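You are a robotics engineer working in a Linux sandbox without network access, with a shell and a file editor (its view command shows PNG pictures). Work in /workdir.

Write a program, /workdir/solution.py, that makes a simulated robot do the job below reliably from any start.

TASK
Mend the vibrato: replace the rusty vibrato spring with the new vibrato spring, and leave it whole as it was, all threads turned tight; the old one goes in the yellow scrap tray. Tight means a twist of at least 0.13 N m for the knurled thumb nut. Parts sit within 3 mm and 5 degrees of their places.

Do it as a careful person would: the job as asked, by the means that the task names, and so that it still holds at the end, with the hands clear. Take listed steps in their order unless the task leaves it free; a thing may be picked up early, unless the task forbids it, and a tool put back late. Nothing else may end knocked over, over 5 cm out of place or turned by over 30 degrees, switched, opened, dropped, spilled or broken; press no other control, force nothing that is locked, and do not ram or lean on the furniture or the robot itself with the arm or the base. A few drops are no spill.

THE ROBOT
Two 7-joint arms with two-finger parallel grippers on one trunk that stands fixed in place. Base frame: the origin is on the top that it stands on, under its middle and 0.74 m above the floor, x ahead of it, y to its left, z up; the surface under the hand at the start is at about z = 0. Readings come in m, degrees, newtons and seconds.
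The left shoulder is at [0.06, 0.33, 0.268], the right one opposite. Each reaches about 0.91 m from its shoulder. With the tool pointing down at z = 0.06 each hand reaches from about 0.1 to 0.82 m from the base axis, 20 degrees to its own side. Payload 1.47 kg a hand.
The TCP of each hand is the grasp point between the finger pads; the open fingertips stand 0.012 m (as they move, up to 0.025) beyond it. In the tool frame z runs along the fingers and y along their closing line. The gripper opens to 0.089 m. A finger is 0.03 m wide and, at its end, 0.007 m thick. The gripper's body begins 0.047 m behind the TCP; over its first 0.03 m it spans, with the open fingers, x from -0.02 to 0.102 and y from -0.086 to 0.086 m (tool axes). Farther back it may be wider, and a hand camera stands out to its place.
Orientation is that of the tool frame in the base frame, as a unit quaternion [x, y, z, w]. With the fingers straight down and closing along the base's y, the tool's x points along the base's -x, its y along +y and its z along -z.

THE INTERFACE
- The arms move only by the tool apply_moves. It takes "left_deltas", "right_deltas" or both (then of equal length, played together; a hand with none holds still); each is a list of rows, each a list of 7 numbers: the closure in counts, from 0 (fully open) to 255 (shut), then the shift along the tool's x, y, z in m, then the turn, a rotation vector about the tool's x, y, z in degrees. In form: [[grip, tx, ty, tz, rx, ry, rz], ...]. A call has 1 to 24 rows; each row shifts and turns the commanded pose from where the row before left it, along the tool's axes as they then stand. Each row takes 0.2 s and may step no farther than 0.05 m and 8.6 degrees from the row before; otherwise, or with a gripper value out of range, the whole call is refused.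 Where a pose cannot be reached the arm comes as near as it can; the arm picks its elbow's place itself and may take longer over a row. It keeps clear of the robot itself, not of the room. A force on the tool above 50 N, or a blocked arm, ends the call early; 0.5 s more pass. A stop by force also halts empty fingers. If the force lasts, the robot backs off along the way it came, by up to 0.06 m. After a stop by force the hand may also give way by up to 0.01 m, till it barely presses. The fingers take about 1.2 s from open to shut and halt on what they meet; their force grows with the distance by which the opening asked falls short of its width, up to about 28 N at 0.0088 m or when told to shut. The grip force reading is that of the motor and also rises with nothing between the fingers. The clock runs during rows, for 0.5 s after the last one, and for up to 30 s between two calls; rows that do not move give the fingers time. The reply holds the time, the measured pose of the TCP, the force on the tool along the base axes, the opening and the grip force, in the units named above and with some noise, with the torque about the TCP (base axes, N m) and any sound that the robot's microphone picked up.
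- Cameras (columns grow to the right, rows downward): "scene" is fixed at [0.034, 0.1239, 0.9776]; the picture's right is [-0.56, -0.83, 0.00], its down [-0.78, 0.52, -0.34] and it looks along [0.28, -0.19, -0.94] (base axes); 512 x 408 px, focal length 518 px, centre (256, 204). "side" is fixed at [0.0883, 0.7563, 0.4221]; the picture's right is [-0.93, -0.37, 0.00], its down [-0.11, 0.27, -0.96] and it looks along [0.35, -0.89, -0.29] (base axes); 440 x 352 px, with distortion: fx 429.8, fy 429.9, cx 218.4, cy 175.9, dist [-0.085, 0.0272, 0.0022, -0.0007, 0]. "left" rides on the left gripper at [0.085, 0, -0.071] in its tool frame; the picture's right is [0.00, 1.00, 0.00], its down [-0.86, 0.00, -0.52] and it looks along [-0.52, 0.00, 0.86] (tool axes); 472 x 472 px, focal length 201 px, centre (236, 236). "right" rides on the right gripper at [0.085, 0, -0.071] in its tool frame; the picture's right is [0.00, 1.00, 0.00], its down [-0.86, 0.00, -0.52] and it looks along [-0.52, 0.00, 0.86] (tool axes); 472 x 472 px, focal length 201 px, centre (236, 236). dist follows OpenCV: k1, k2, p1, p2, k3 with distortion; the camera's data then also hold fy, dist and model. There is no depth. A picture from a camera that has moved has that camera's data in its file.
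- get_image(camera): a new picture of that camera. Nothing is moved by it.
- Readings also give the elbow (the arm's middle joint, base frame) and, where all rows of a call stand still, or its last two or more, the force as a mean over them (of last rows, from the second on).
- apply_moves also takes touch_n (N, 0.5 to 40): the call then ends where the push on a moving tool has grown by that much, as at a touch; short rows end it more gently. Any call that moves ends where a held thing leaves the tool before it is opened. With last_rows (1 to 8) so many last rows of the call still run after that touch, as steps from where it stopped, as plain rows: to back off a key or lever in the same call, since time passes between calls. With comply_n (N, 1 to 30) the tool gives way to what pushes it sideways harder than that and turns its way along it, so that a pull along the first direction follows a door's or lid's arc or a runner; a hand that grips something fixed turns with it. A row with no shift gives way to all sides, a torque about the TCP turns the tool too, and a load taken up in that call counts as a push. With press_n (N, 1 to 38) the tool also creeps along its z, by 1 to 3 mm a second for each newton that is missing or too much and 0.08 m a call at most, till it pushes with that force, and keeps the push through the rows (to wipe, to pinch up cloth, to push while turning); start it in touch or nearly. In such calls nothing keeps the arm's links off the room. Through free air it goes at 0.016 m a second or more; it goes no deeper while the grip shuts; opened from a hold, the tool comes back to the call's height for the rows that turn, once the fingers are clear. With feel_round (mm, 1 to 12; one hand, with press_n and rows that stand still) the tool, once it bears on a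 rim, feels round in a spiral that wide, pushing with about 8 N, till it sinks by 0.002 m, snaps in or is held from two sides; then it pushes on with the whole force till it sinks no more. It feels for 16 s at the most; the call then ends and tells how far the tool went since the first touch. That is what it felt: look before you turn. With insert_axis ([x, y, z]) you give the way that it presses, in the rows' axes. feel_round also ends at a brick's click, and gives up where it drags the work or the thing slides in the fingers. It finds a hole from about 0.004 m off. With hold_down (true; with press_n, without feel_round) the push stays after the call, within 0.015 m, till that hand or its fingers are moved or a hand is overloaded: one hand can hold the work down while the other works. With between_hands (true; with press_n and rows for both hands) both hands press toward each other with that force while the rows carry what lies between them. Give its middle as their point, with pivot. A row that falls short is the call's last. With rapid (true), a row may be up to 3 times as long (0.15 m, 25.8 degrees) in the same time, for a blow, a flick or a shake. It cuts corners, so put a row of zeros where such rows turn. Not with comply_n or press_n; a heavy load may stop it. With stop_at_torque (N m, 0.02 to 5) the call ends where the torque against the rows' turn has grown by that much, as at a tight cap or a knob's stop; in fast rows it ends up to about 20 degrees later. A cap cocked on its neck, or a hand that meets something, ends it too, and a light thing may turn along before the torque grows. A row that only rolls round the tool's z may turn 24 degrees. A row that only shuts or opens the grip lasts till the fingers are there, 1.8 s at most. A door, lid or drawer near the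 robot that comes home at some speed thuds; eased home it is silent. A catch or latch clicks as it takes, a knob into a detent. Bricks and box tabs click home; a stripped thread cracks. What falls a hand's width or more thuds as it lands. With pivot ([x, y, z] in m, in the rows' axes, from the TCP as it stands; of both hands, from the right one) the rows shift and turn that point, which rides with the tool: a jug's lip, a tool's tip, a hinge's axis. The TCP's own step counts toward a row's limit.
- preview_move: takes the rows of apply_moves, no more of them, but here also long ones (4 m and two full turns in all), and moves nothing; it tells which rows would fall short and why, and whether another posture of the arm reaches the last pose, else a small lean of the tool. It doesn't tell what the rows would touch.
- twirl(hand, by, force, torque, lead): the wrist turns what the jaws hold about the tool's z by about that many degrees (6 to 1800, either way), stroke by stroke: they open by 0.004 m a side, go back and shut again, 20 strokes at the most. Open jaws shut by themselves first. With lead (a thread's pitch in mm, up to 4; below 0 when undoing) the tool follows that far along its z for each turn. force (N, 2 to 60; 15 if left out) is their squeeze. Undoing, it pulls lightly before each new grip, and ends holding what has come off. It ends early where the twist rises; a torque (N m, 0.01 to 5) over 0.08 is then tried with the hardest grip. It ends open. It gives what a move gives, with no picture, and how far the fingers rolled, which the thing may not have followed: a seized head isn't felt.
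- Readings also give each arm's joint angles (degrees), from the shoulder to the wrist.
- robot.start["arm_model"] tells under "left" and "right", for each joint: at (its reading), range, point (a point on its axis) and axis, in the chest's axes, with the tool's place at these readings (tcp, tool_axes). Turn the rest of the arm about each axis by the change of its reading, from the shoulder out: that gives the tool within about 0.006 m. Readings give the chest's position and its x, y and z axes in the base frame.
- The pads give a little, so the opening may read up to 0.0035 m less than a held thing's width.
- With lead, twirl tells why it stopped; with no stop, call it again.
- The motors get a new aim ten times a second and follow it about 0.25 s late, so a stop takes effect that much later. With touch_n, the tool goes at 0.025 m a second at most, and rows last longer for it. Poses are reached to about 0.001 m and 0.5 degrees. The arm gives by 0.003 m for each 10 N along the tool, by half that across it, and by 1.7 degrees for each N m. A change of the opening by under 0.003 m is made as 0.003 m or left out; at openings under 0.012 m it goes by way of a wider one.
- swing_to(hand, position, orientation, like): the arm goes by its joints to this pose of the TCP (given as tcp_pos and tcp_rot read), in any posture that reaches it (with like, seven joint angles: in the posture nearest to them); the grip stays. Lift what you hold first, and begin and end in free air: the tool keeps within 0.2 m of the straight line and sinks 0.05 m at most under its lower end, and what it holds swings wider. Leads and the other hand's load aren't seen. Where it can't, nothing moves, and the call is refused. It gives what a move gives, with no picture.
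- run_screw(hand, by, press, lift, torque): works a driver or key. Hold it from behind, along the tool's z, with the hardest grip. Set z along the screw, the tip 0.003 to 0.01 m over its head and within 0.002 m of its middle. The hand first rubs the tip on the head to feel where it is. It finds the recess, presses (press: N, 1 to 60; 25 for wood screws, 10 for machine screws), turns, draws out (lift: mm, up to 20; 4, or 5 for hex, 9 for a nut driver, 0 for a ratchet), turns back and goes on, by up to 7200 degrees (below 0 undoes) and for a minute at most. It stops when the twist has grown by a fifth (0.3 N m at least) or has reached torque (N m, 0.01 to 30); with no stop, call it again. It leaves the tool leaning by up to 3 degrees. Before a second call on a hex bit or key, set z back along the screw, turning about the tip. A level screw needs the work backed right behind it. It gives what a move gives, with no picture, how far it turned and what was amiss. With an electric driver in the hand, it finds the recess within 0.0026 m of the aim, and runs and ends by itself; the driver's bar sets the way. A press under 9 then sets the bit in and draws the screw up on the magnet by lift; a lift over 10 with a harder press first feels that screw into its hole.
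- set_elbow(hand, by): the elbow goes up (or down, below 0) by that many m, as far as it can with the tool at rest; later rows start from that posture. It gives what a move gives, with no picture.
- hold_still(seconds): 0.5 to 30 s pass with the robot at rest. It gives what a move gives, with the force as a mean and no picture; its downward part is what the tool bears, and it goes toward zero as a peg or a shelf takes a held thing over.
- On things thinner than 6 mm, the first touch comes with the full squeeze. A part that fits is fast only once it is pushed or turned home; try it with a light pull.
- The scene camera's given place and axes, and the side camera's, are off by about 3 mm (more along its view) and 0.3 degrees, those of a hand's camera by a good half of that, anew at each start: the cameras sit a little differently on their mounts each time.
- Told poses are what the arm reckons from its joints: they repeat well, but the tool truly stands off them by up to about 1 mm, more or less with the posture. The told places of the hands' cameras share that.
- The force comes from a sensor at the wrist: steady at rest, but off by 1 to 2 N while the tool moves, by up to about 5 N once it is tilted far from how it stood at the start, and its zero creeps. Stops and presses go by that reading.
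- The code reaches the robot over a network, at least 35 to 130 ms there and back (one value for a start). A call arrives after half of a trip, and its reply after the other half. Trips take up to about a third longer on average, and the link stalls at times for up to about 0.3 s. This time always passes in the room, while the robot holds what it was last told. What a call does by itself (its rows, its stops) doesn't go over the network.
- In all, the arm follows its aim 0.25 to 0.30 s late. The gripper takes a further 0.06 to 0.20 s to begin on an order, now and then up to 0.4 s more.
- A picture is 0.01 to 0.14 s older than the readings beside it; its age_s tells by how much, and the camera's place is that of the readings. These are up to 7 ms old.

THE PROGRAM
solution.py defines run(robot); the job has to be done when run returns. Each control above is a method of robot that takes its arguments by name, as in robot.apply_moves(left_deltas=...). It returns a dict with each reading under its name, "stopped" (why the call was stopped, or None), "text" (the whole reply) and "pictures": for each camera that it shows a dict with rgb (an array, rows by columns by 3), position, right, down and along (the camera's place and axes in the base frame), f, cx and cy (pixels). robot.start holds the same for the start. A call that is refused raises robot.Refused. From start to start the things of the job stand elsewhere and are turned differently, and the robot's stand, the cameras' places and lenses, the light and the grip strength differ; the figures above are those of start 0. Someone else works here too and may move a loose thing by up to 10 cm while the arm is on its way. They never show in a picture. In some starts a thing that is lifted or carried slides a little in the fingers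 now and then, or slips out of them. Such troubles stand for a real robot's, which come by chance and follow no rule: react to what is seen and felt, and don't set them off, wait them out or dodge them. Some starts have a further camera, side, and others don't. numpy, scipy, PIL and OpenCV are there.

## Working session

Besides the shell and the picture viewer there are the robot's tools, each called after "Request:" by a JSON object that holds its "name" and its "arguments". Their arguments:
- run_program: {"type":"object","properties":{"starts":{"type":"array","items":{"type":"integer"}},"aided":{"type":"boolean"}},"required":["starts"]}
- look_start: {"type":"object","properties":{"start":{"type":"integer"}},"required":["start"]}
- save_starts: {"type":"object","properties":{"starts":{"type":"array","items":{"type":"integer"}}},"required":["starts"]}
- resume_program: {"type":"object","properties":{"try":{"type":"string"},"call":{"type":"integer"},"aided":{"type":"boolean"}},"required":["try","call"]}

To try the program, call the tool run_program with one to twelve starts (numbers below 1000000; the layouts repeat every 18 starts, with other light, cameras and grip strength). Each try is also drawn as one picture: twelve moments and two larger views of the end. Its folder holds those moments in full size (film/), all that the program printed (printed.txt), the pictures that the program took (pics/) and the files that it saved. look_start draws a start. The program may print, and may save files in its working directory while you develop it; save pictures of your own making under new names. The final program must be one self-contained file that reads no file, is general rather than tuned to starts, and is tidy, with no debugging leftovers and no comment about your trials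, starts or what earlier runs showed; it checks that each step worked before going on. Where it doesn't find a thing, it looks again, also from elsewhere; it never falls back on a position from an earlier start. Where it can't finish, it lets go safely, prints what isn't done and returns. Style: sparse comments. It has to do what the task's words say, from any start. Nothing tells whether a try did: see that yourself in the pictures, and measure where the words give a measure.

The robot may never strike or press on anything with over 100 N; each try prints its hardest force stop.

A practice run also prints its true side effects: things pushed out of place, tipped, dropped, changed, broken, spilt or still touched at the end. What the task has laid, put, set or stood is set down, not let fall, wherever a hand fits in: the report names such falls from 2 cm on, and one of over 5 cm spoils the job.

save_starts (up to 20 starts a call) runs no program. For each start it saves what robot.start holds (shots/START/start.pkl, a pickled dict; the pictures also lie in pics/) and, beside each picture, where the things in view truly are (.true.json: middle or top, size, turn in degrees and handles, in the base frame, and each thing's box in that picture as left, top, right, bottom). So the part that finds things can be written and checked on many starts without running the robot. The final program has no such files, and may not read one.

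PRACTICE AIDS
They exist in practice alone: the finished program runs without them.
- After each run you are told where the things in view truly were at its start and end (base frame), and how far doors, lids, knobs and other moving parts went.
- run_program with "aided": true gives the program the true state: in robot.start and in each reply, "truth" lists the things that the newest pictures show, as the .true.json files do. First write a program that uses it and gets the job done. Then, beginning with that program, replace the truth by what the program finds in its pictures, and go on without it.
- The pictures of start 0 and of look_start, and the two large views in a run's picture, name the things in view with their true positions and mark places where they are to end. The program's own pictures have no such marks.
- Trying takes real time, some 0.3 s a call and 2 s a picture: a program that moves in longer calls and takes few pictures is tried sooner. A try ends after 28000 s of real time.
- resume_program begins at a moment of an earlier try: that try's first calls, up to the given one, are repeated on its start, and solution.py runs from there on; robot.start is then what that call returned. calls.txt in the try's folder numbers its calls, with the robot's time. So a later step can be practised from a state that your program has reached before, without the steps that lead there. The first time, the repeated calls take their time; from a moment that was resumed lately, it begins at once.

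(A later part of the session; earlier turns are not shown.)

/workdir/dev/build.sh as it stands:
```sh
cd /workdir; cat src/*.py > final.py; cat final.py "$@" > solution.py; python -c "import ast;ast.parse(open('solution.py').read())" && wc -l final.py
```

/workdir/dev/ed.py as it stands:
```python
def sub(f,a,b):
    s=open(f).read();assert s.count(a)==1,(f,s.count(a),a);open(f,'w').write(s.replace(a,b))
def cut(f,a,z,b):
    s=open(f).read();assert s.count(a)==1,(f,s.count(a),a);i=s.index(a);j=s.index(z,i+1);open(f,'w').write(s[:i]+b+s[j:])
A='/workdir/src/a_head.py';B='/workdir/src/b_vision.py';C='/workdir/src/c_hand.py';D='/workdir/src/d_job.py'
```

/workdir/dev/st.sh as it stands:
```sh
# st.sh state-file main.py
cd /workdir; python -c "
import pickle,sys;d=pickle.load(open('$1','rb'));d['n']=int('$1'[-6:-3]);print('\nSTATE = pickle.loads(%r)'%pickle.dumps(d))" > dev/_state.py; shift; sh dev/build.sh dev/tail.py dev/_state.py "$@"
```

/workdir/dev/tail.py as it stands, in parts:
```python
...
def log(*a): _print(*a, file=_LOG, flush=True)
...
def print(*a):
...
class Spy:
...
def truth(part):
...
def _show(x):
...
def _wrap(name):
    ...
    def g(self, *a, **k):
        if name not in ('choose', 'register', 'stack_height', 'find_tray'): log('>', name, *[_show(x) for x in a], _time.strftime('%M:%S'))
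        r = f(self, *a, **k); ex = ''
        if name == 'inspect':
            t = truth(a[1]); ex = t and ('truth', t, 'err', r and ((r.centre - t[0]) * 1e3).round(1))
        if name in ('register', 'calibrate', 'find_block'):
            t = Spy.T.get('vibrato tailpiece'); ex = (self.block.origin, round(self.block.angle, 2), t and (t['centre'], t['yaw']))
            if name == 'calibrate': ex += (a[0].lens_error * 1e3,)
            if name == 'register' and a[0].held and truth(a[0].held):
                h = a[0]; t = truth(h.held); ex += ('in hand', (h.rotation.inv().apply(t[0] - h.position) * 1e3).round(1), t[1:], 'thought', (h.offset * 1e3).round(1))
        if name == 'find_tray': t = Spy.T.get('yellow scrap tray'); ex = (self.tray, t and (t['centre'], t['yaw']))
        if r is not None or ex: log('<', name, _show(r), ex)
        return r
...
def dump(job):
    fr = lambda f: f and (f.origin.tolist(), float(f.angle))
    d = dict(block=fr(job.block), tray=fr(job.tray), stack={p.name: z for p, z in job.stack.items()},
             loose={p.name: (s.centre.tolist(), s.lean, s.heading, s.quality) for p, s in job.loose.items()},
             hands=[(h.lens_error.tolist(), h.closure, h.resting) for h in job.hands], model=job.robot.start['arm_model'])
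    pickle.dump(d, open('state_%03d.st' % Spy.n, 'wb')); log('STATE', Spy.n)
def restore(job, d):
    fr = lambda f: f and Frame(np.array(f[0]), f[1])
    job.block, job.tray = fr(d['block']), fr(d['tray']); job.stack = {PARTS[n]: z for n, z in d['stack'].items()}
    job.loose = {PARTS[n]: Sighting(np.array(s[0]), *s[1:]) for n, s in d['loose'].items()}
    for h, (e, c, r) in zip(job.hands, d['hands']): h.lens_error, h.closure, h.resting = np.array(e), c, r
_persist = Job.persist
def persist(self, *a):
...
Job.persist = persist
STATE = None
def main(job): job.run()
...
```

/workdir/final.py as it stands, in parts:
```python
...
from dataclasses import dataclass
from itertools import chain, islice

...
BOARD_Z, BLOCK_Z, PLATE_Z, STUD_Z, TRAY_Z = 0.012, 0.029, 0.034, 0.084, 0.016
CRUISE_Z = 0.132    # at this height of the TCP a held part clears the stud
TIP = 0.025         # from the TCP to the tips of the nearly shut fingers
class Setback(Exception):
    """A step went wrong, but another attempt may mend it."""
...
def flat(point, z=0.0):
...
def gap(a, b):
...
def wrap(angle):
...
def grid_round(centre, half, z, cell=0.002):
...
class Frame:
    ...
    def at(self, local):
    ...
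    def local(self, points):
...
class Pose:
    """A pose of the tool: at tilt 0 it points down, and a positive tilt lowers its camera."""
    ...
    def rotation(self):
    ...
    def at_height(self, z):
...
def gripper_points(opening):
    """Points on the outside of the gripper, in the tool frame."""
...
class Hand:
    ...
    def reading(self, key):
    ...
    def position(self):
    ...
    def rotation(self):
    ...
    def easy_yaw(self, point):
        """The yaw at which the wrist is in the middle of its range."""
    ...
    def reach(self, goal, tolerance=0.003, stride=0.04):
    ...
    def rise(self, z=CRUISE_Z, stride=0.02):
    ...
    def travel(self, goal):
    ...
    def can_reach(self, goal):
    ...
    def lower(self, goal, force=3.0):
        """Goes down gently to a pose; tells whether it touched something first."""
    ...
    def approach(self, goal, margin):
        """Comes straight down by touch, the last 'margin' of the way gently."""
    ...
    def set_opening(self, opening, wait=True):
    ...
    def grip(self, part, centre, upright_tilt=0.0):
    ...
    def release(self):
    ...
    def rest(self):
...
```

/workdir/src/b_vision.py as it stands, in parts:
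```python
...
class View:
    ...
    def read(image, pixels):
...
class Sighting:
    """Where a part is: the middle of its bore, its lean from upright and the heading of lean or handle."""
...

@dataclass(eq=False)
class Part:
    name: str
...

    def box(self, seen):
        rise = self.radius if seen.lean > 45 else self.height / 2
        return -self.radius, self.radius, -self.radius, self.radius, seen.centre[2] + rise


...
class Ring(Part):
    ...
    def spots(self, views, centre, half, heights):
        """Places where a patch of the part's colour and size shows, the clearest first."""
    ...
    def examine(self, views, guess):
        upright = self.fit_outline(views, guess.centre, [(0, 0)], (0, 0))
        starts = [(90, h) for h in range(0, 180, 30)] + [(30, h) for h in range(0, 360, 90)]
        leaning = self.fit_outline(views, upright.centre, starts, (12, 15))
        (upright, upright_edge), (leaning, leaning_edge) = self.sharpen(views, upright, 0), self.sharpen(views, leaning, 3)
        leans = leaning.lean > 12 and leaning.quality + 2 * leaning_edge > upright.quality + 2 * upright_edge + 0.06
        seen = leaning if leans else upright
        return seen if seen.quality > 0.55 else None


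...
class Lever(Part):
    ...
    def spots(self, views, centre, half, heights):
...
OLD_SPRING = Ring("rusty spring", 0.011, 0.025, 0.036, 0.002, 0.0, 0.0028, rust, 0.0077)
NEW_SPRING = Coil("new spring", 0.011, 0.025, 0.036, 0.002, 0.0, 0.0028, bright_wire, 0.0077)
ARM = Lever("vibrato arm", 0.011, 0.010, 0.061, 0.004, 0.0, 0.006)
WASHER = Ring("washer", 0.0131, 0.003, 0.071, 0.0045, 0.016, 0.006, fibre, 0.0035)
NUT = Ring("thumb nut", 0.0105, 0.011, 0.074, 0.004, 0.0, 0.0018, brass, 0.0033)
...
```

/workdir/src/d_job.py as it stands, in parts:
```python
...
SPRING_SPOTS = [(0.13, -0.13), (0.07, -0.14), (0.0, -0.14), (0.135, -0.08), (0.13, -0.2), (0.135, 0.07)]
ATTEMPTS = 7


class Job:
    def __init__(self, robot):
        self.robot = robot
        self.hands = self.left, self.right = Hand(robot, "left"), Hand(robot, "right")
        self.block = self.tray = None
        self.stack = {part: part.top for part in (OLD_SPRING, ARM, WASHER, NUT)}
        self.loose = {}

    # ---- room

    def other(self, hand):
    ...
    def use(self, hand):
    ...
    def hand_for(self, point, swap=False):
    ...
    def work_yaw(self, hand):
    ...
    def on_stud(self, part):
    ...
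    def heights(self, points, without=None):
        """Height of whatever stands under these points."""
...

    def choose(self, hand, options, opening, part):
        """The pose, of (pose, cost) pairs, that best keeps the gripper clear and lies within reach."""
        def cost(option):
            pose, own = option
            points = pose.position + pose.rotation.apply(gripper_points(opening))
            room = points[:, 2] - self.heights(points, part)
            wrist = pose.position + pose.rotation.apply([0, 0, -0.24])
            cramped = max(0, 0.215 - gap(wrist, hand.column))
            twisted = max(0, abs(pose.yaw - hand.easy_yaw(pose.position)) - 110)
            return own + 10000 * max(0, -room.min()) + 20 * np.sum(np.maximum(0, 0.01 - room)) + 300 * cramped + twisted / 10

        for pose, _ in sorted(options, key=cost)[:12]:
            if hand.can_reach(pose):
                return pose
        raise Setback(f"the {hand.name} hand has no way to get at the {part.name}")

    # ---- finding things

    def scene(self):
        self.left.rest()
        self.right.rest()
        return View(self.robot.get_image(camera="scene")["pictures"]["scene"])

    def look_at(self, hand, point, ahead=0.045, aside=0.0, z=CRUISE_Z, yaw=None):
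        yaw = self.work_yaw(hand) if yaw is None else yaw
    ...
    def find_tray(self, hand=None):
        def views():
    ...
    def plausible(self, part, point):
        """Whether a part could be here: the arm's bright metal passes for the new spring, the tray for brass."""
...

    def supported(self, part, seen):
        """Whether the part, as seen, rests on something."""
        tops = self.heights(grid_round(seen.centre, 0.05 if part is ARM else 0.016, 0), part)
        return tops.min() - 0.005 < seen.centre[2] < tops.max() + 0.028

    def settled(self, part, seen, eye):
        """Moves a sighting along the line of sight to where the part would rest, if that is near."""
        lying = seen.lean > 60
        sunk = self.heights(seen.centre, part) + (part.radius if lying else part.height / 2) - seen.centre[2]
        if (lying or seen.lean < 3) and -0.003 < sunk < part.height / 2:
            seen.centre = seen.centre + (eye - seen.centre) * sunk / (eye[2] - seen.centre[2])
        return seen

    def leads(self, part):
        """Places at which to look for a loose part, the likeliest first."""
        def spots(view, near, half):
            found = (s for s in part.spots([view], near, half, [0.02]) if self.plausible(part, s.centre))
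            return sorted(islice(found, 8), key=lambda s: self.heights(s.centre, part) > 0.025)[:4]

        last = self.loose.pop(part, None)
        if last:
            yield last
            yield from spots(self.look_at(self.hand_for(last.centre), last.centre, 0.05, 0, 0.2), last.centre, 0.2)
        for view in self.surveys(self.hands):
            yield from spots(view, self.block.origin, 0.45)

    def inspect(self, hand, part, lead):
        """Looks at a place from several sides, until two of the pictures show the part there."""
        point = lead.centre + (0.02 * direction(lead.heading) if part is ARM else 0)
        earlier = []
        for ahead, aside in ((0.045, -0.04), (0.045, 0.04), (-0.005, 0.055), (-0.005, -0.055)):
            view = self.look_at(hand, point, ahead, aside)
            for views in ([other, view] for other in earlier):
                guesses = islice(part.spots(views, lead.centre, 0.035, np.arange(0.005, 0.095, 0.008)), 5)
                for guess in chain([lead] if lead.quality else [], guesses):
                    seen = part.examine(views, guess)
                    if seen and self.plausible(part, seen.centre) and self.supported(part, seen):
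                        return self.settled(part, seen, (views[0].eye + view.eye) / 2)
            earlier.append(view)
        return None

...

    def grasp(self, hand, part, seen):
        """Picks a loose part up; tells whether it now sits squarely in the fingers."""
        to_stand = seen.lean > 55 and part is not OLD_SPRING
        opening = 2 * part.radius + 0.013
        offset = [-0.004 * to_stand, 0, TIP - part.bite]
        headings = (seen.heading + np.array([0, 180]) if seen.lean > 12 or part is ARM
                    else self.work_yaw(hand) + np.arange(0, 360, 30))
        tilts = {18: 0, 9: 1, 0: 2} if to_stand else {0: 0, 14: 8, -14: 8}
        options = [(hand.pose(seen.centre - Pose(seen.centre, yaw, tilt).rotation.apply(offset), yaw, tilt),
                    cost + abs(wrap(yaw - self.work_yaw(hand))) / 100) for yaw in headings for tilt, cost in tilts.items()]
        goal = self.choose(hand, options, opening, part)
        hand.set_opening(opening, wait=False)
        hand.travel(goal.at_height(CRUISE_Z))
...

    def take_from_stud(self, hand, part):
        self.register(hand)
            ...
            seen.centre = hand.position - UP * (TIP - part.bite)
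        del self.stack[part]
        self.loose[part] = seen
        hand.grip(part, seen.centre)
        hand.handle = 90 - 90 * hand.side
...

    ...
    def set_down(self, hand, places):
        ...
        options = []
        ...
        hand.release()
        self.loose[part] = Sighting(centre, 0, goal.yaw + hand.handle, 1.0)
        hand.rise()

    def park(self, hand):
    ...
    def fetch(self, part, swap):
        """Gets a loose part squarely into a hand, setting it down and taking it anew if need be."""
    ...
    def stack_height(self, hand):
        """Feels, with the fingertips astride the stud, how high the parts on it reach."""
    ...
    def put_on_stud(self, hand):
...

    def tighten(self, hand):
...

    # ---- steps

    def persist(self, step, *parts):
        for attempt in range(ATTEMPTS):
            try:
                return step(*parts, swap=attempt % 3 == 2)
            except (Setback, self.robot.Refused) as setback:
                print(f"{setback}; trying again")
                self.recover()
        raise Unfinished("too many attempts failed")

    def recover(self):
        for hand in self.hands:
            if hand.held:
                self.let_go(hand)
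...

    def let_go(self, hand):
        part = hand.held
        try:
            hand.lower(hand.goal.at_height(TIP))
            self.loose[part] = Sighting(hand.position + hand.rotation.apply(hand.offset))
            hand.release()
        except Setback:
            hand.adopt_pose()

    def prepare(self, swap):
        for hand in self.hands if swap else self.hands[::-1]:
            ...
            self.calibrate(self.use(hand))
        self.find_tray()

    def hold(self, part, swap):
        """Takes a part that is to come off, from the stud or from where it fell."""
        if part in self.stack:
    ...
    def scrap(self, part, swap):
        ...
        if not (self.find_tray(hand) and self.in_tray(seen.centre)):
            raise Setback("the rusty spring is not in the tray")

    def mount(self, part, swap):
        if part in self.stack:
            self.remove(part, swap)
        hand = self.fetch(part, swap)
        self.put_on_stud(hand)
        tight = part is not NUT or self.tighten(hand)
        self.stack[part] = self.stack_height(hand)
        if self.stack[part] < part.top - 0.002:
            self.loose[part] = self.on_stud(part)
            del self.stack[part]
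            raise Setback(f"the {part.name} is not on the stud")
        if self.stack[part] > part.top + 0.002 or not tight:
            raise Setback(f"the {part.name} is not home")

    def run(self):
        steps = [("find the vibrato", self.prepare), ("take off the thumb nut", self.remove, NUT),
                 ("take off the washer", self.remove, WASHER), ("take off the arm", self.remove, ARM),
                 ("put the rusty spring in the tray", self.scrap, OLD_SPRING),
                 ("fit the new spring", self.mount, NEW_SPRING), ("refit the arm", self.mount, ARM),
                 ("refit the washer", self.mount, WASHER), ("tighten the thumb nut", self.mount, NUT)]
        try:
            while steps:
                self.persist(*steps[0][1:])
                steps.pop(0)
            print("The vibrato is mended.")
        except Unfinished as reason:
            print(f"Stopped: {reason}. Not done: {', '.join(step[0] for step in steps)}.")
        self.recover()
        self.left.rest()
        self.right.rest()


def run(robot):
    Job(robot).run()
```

View /workdir/v.png

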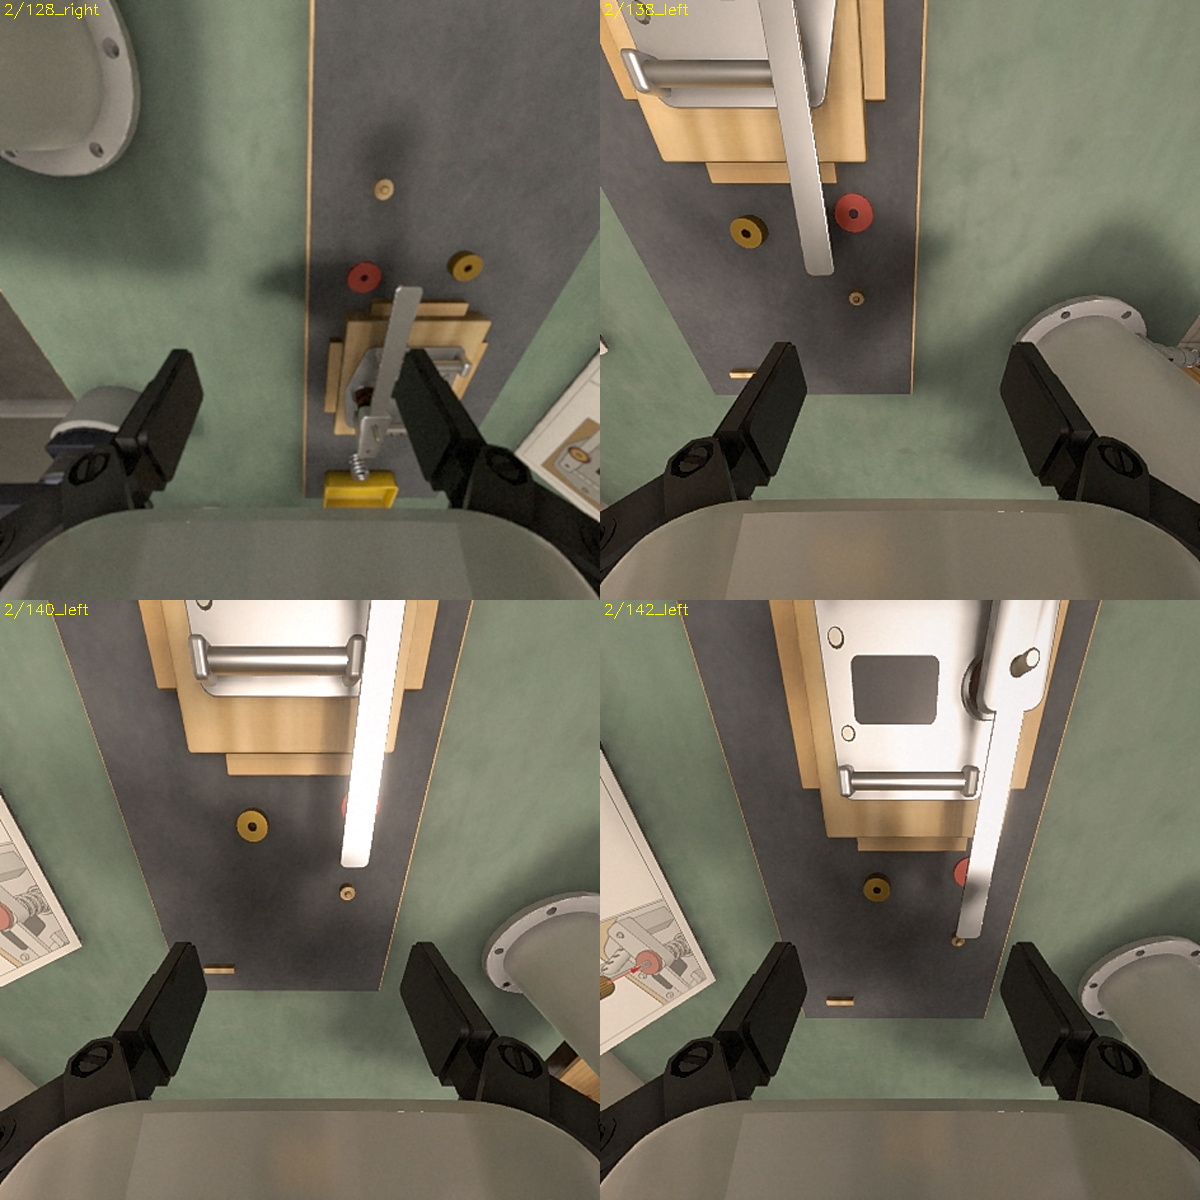

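```bash
cd /workdir; python - <<'E'
exec(open('dev/ed.py').read())
sub(D,'''        self.loose = {}
''','''        self.loose = {}
        self.fallen, self.unseated, self.scrapped = {}, None, False
        self.failed_grasps = []
''')
sub(D,'ATTEMPTS = 7\n','ASSEMBLY = [NEW_SPRING, ARM, WASHER, NUT]\n')
cut(D,'    def choose','    # ---- finding','''    def choose(self, hand, options, opening, part):
        """The pose, of (pose, cost) pairs, that best keeps the gripper clear and lies within reach."""
        def cost(pose):
            points = pose.position + pose.rotation.apply(gripper_points(opening))
            room = points[:, 2] - self.heights(points, part)
            wrist = pose.position + pose.rotation.apply([0, 0, -0.24])
            cramped = max(0, 0.215 - gap(wrist, hand.column))
            twisted = max(0, abs(pose.yaw - hand.easy_yaw(pose.position)) - 110)
            return 10000 * max(0, -room.min()) + 20 * np.sum(np.maximum(0, 0.01 - room)) + 300 * cramped + twisted / 10

        for total, pose in sorted(((own + cost(pose), pose) for pose, own in options), key=lambda pair: pair[0])[:16]:
            if total < 350 and hand.can_reach(pose):
                return pose
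        raise Setback(f"the {hand.name} hand has no way to get at the {part.name}")

''')
cut(D,'    def supported','    def settled','''    def supported(self, part, seen):
        """Whether the part, as seen, rests on something."""
        tops = self.heights(grid_round(seen.centre, 0.05 if part is ARM else 0.016, 0), part)
        return tops.min() - 0.004 < seen.centre[2] - part.reach_down(seen) < tops.max() + 0.02

''')
sub(D,'''(part.radius if lying else part.height / 2) - seen''','''part.reach_down(seen) - seen''')
sub(D,'''        lying = seen.lean > 60
''','');sub(D,'if (lying or seen.lean < 3) and','if not 3 < seen.lean < 75 and')
sub(D,'''                    if seen and self.plausible(part, seen.centre) and self.supported(part, seen):
                        return self.settled(part, seen, (views[0].eye + view.eye) / 2)
''','''                    if seen and self.plausible(part, seen.centre):
                        self.settle(part, seen, (views[0].eye + view.eye) / 2)
                        if self.supported(part, seen):
                            return seen
''')
sub(D,'def settled(','def settle(');sub(D,'''/ (eye[2] - seen.centre[2])
        return seen
''','''/ (eye[2] - seen.centre[2])
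''')
cut(B,'    def box(self, seen):\n        rise','@dataclass(eq=False)\nclass Ring','''    def reach_down(self, seen):
        """How far the part reaches below its middle."""
        lean = np.radians(seen.lean)
        return self.radius * abs(np.sin(lean)) + self.height / 2 * abs(np.cos(lean))

    def box(self, seen):
        return -self.radius, self.radius, -self.radius, self.radius, seen.centre[2] + self.reach_down(seen)


''')
sub(B,'return seen if seen.quality > 0.55 else None','return seen if seen.quality > (0.66 if leans else 0.58) else None')
cut(D,'    def grasp(','    def take_from_stud','''    def grasps(self, hand, part, seen):
        """Poses from which to grip a part, each with a cost; the straight and central ones cost least."""
        round_and_level = seen.lean < 12 and part is not ARM
        yaws = self.work_yaw(hand) + np.arange(0, 360, 30) if round_and_level else seen.heading + np.array([0, 180])
        to_stand = part.must_be_stood(seen)
        tilts = {18: 0, 9: 1, 0: 2} if to_stand else {0: 0, 14: 8, -14: 8}
        for yaw, tilt, shift in product(yaws, tilts, (0, -0.007, 0.007)):
            offset = Pose(seen.centre, yaw, tilt).rotation.apply([shift - 0.004 * to_stand, 0, TIP - part.bite])
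            pose = hand.pose(seen.centre - offset, yaw, tilt)
            repeats = sum(gap(pose.position, old.position) < 0.005 and abs(wrap(2 * (yaw - old.yaw))) < 70
                          for old in self.failed_grasps)
            yield pose, tilts[tilt] + 1000 * abs(shift) + 25 * repeats + abs(wrap(yaw - self.work_yaw(hand))) / 100

    def grasp(self, hand, part, seen):
        """Picks a loose part up; tells whether it now sits squarely in the fingers."""
        opening = 2 * part.radius + 0.013
        goal = self.choose(hand, self.grasps(hand, part, seen), opening, part)
        hand.set_opening(opening, wait=False)
        hand.travel(goal.at_height(CRUISE_Z))
        self.failed_grasps.append(goal)
        hand.approach(goal, part.bite + part.radius + 0.005)
        if hand.position[2] > goal.position[2] + part.bite + 0.0005:
            raise Setback(f"the fingers met something on their way to the {part.name}")
        hand.grip(part, seen.centre, goal.tilt - 72 * part.must_be_stood(seen))
        self.failed_grasps.pop()
        hand.handle = wrap(seen.heading - goal.yaw)
        hand.rise(stride=0.01)
        return seen.lean < (4 if part is ARM else 12) and goal.tilt == 0 and abs(hand.offset[0]) < 0.003

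''')
sub(A,'chain, islice','chain, islice, product')
sub(B,'''    def box(self, seen):
        return -self.radius''','''    def must_be_stood(self, seen):
        return seen.lean > 55 and self is not OLD_SPRING

    def box(self, seen):
        return -self.radius''')
sub(D,'''        self.loose[part] = Sighting(centre, 0, goal.yaw + hand.handle, 1.0)
''','''        self.loose[part] = Sighting(centre, 0, goal.yaw + hand.handle, 1.0)
        self.fallen.pop(part, None)
''')
sub(D,'''        self.loose.pop(part, None)
        self.stack[part]''','''        self.loose.pop(part, None)
        self.fallen.pop(part, None)
        self.stack[part]''')
sub(D,'''        del self.stack[part]
        self.loose[part] = seen
''','''        self.unstack(part)
''')
sub(D,'''    def take_from_stud(''','''    def unstack(self, part):
        """Notes that a part no longer counts as fitted, and is yet to be put away."""
        self.loose[part], self.fallen[part], self.unseated = self.on_stud(part), 0, None
        del self.stack[part]

    def take_from_stud(''')
cut(D,'    # ---- steps','    def let_go','''    # ---- steps

    def recover(self):
        for hand in self.hands:
            if hand.held:
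                self.let_go(hand)
            elif hand.position[2] < CRUISE_Z - 0.01 and hand.reading("opening") > 0.015 and hand.closure > 180:
                hand.release()
            if hand.lost:
                self.loose[hand.lost], self.fallen[hand.lost] = Sighting(flat(hand.position, BOARD_Z)), 0
                hand.lost = None
            hand.rise()

''')
cut(D,'    def let_go','    def prepare','''    def let_go(self, hand):
        part = hand.held
        try:
            hand.lower(hand.goal.at_height(0.015))
            hand.release()
        except Setback:
            pass
        hand.lost = part

''')
sub(D,'def prepare(self, swap):','def prepare(self, _, swap):')
sub(D,'''        self.find_tray()

''','''        self.find_tray()
        self.prepared = True

''')
sub(D,'''self.fallen, self.unseated, self.scrapped = {}, None, False''','''self.fallen = {}    # parts that are out of place, with the number of failed attempts to get them
        self.unseated = None
        self.prepared = self.scrapped = False''')
sub(D,'''            raise Setback("the rusty spring is not in the tray")
''','''            raise Setback("the rusty spring is not in the tray")
        self.scrapped = True
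''')
s=open(D).read();s=s[:s.index('    def mount(')]+'''    def mount(self, part, swap):
        hand = self.fetch(part, swap)
        self.put_on_stud(hand)
        self.unseated = part
        tight = part is not NUT or self.tighten(hand)
        self.stack[part] = self.stack_height(hand)
        if self.stack[part] < part.top - 0.002:
            self.unstack(part)
            raise Setback(f"the {part.name} is not on the stud")
        if self.stack[part] > part.top + 0.002 or not tight:
            raise Setback(f"the {part.name} is not home")
        self.unseated = None

    def next_step(self):
        """What to do next, and with which part; None when all is done."""
        if not self.prepared:
            return self.prepare, None
        top = next(reversed(self.stack), None)
        due = next((part for part in ASSEMBLY if part not in self.stack), None) if self.scrapped else OLD_SPRING
        # A fallen part that cannot be got may lie under the arm's handle, so the arm comes off to free it.
        buried = [part for part, failures in self.fallen.items() if failures >= 2]
        if self.unseated or (buried and ARM in self.stack and top not in self.fallen):
            return self.remove, top
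        for part in reversed(self.fallen):
            if part is not due:
                return self.remove, part
        if due is OLD_SPRING:
            return (self.scrap, due) if top in (OLD_SPRING, None) else (self.remove, top)
        return due and (self.mount, due)

    def undone(self):
        missing = [part for part in ASSEMBLY if part not in self.stack or part is self.unseated or not self.scrapped]
        return ["put the rusty spring in the tray"] * (not self.scrapped) + [f"fit the {part.name}" for part in missing]

    def run(self):
        setbacks = in_a_row = 0
        while self.next_step() and setbacks < 30 and in_a_row < 8:
            step, part = self.next_step()
            try:
                step(part, swap=in_a_row % 3 == 2)
                in_a_row = 0
            except (Setback, self.robot.Refused) as setback:
                print(f"Setback: {setback}.")
                setbacks, in_a_row = setbacks + 1, in_a_row + 1
                if part in self.fallen:
                    self.fallen[part] += 1
                self.recover()
        for hand in self.hands:
            hand.rest()
        print(f"Not done: {', '.join(self.undone())}." if self.undone() else "The vibrato is mended.")


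def run(robot):
    Job(robot).run()
''';open(D,'w').write(s)
T='/workdir/dev/tail.py'
cut(T,'_persist = Job.persist','STATE = None','''_next = Job.next_step
def next_step(self):
    if self.prepared and getattr(Spy, 'dumped', 0) != Spy.n: dump(self); Spy.dumped = Spy.n
    return _next(self)
Job.next_step = next_step
''')
sub(T,"    for h, (e, c, r) in zip(job.hands","    job.prepared = True; job.scrapped = d.get('scrapped', OLD_SPRING not in job.stack)\n    for h, (e, c, r) in zip(job.hands")
sub(T,"    d = dict(block","    d = dict(scrapped=job.scrapped, block")
sub(T,"log('>', name, *[_show(x) for x in a]","log('>', name, *[_show(x) for x in a if name != 'choose']")
E
sed -n '/def fetch/,/def stack_height/p' src/d_job.py
```

```text
    def fetch(self, part, swap):
        """Gets a loose part squarely into a hand, setting it down and taking it anew if need be."""
        for _ in range(4):
            hand, seen = self.find(part, swap)
            if self.grasp(hand, part, seen):
                return hand
            self.park(hand)
            swap = False
        raise Setback(f"the {part.name} does not come to stand straight")

    def stack_height(self, hand):
```

```bash
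cd /workdir; python - <<'E'
exec(open('dev/ed.py').read())
sub(D,'''        buried = [part for part, failures in self.fallen.items() if failures >= 2]
        if self.unseated or (buried and ARM in self.stack and top not in self.fallen):''','''        if self.unseated or (ARM in self.stack and max(self.fallen.values(), default=0) >= 2):''')
sub(D,'''                if part in self.fallen:
                    self.fallen[part] += 1
''','''                if part and part not in self.stack:
                    self.fallen[part] = self.fallen.get(part, 0) + 1
''')
sub(D,'''        if last:
            yield last
            yield from spots(self.look_at(self.hand_for(last.centre), last.centre, 0.05, 0, 0.2), last.centre, 0.2)
''','''        if last:
            yield from [last] if last.quality else []
            yield from spots(self.look_at(self.hand_for(last.centre), last.centre, 0.05, 0, 0.2), last.centre, 0.2)
            yield last
''')
E
cat > dev/m1.py <<'E'
def cheat_find(job, part, swap=False):
    hand = job.use(job.left)
    if not truth(part): job.scene(); job.look_at(hand, job.block.at([0.05, 0.1, 0]), 0.05, 0, 0.25)
    t = truth(part); return hand, t
def main(job):
    rng = np.random.default_rng(3)
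    for k in range(8):
        try:
            hand = job.fetch(ARM, False)
        except Setback as e:
            print(e); job.recover(); continue
        f = rng.uniform(0, 1); p = job.block.at([0.11 * f, 0.155 * f, CRUISE_Z])
        hand.travel(hand.pose(p, job.block.angle + 90 - hand.handle)); hand.held = None; hand.set_opening(0.045); hand.lost = ARM
        job.recover(); job.look_at(hand, hand.position, 0.05, 0, 0.2); t = truth(ARM)
        print(Spy.n, 'dropped at %.2f' % f, t and (job.block.local(t[0]).round(3), t[1:]))
E
sh dev/st.sh runs/016_start2/state_117.st dev/m1.py
```

```text
1182 final.py
```

Request:
{"name": "resume_program", "arguments": {"try": "016_start2", "call": 117, "aided": true}}

```text
start 2: the program ran to its end; ended at 739 s after 211 calls; force stops 0; side effects: none; picture: runs/019_start2/film.png
truly, at the start (base frame, m): new vibrato spring middle [0.296, -0.081, 0.025], turned -116.0 degrees; vibrato arm middle [0.282, 0.123, 0.066], turned -90.0 degrees; fibre washer middle [0.282, 0.08, 0.072], turned -90.0 degrees; knurled thumb nut middle [0.282, 0.08, 0.079], turned -90.0 degrees; rusty vibrato spring middle [0.282, 0.08, 0.048], turned -90.0 degrees; scrap tray top [0.303, -0.155, 0.016], turned -90.0 degrees; vibrato leaflet middle [0.623, 0.118, 0.133], turned -91.0 degrees; yellow scrap tray middle [0.303, -0.155, 0.024], turned -90.0 degrees; vibrato tailpiece middle [0.318, 0.08, 0.048], turned -90.0 degrees; grey work board middle [0.333, 0.09, 0.012], turned -90.0 degrees
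truly, at the end (base frame, m): new vibrato spring middle [0.282, 0.081, 0.049], turned -116.0 degrees; vibrato arm middle [0.292, 0.168, 0.043], turned -77.0 degrees; fibre washer middle [0.346, 0.205, 0.025], turned -88.0 degrees; knurled thumb nut middle [0.345, 0.205, 0.018], turned 60.0 degrees; rusty vibrato spring middle [0.302, -0.153, 0.029], turned -90.0 degrees; scrap tray top [0.303, -0.155, 0.016], turned -90.0 degrees; polishing cloth middle [0.196, -0.48, 0.018], its own corners [[0.13, -0.416, 0.001], [0.102, -0.496, 0.023], [0.252, -0.476, 0.001], [0.221, -0.374, 0.001]], 25% lying open; yellow scrap tray middle [0.303, -0.155, 0.024], turned -90.0 degrees
386 134 dropped at 0.09 (array([0.049, 0.02 , 0.048]), (-97.0, 5))
456 178 dropped at 0.24 (array([0.019, 0.045, 0.043]), (-77.0, 22))
550 the vibrato arm was not found
594 the vibrato arm was not found
623 the vibrato arm was not found
668 the vibrato arm was not found
713 the vibrato arm was not found
739 the vibrato arm was not found
```

```bash
cd /workdir && ls && ls dev src && wc -l src/* && cat src/a_head.py
```

```text
a.png
b.png
c.png
dev
final.py
m_left0.png
m_left1.png
m_scene0.png
m_scene1.png
pics
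runs
shots
solution.py
src
start0
tab.py
v.png
dev:
_state.py
base.py
br.sh
build.sh
cal.pkl
col.py
crops.py
e1.py
e2.py
e3.py
e4.py
e5.py
e6.py
ed.py
good_016.py
hand0.py
lib.py
m1.py
m_drop.py
m_spring.py
maps.py
mont.py
o1.py
o2.py
show.py
st.sh
t1.py
t10.py
t2.py
t3.py
t4.py
t5.py
t6.py
t7.py
t8.py
t9.py
tail.py
tri.py

src:
a_head.py
b_vision.py
c_hand.py
d_job.py
  138 src/a_head.py
  371 src/b_vision.py
  195 src/c_hand.py
  478 src/d_job.py
 1182 total
"""Replace the rusty spring of a guitar vibrato and put the vibrato together again."""
from dataclasses import dataclass
from itertools import chain, islice, product

import cv2
import numpy as np
from scipy.spatial.transform import Rotation

UP = np.array([0.0, 0.0, 1.0])
BOARD_Z, BLOCK_Z, PLATE_Z, STUD_Z, TRAY_Z = 0.012, 0.029, 0.034, 0.084, 0.016
CRUISE_Z = 0.132    # at this height of the TCP a held part clears the stud
TIP = 0.025         # from the TCP to the tips of the nearly shut fingers


class Setback(Exception):
    """A step went wrong, but another attempt may mend it."""


class Unfinished(Exception):
    """The job cannot go on."""


# ---------------------------------------------------------------- geometry

def flat(point, z=0.0):
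    return np.array([point[0], point[1], z])


def gap(a, b):
    return float(np.hypot(a[0] - b[0], a[1] - b[1]))


def wrap(angle):
    return (angle + 180) % 360 - 180


def ramp(value, low, high):
    return np.clip((value - low) / (high - low), 0, 1)


def bearing(vector):
    return float(np.degrees(np.arctan2(vector[1], vector[0])))


def direction(heading, lean=90.0):
    heading, lean = np.radians(heading), np.radians(lean)
    return np.array([np.sin(lean) * np.cos(heading), np.sin(lean) * np.sin(heading), np.cos(lean)])


def turned(points, angle):
    c, s = np.cos(np.radians(angle)), np.sin(np.radians(angle))
    return np.asarray(points, float) @ np.array([[c, s, 0], [-s, c, 0], [0, 0, 1]])


def inside(points, x0, x1, y0, y1):
    return (points[..., 0] > x0) & (points[..., 0] < x1) & (points[..., 1] > y0) & (points[..., 1] < y1)


def grid_round(centre, half, z, cell=0.002):
    span = np.arange(-round(half / cell), round(half / cell) + 1) * cell
    x, y = np.meshgrid(centre[0] + span, centre[1] + span, indexing="ij")
    return np.stack([x, y, np.full_like(x, z)], -1)


def polygon(corners, z, spacing=0.003):
    """Points and tangents along a closed outline."""
    corners = np.array([[x, y, z] for x, y in corners])
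    points, tangents = [], []
    for a, b in zip(corners, np.roll(corners, -1, axis=0)):
        length = np.linalg.norm(b - a)
        share = np.arange(spacing, length - spacing / 2, spacing) / length
        points.append(a + share[:, None] * (b - a))
        tangents.append(np.tile((b - a) / length, (len(share), 1)))
    return np.vstack(points), np.vstack(tangents)


def rectangle(x0, x1, y0, y1, z, spacing=0.003):
    return polygon([(x0, y0), (x1, y0), (x1, y1), (x0, y1)], z, spacing)


def circle(centre, radius, axis=UP, count=24):
    u = np.cross(axis, [0.6, 0.8, 0.0] if abs(axis[2]) > 0.7 else UP)
    u = u / np.linalg.norm(u)
    angle = np.linspace(0, 2 * np.pi, count, endpoint=False)[:, None]
    spokes = np.cos(angle) * u + np.sin(angle) * np.cross(axis, u)
    return centre + radius * spokes, np.cross(axis, spokes)


def joined(*curves):
    return tuple(np.vstack(column) for column in zip(*curves))


def climb(score, start, steps, halvings=4):
    """Pattern search for the nearest maximum."""
    best, steps = np.array(start, float), np.array(steps, float)
    top = score(best)
    for _ in range(halvings):
        for _ in range(12):
            before = top
            for step in np.diag(steps)[steps > 0]:
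                for trial in (best + step, best - step):
                    value = score(trial)
                    if value > top:
                        best, top = trial, value
                        break
            if top == before:
                break
        steps = steps / 2
    return best, float(top)


@dataclass
class Frame:
    """A place and a turn about the vertical."""
    origin: np.ndarray
    angle: float

    def at(self, local):
        return self.origin + turned(local, self.angle)

    def local(self, points):
        return turned(np.asarray(points) - self.origin, -self.angle)


@dataclass
class Pose:
    """A pose of the tool: at tilt 0 it points down, and a positive tilt lowers its camera."""
    position: np.ndarray
    yaw: float
    tilt: float = 0.0

    @property
    def rotation(self):
        return Rotation.from_euler("ZY", [self.yaw, 180 - self.tilt], degrees=True)

    def at_height(self, z):
        return Pose(flat(self.position, z), self.yaw, self.tilt)
```

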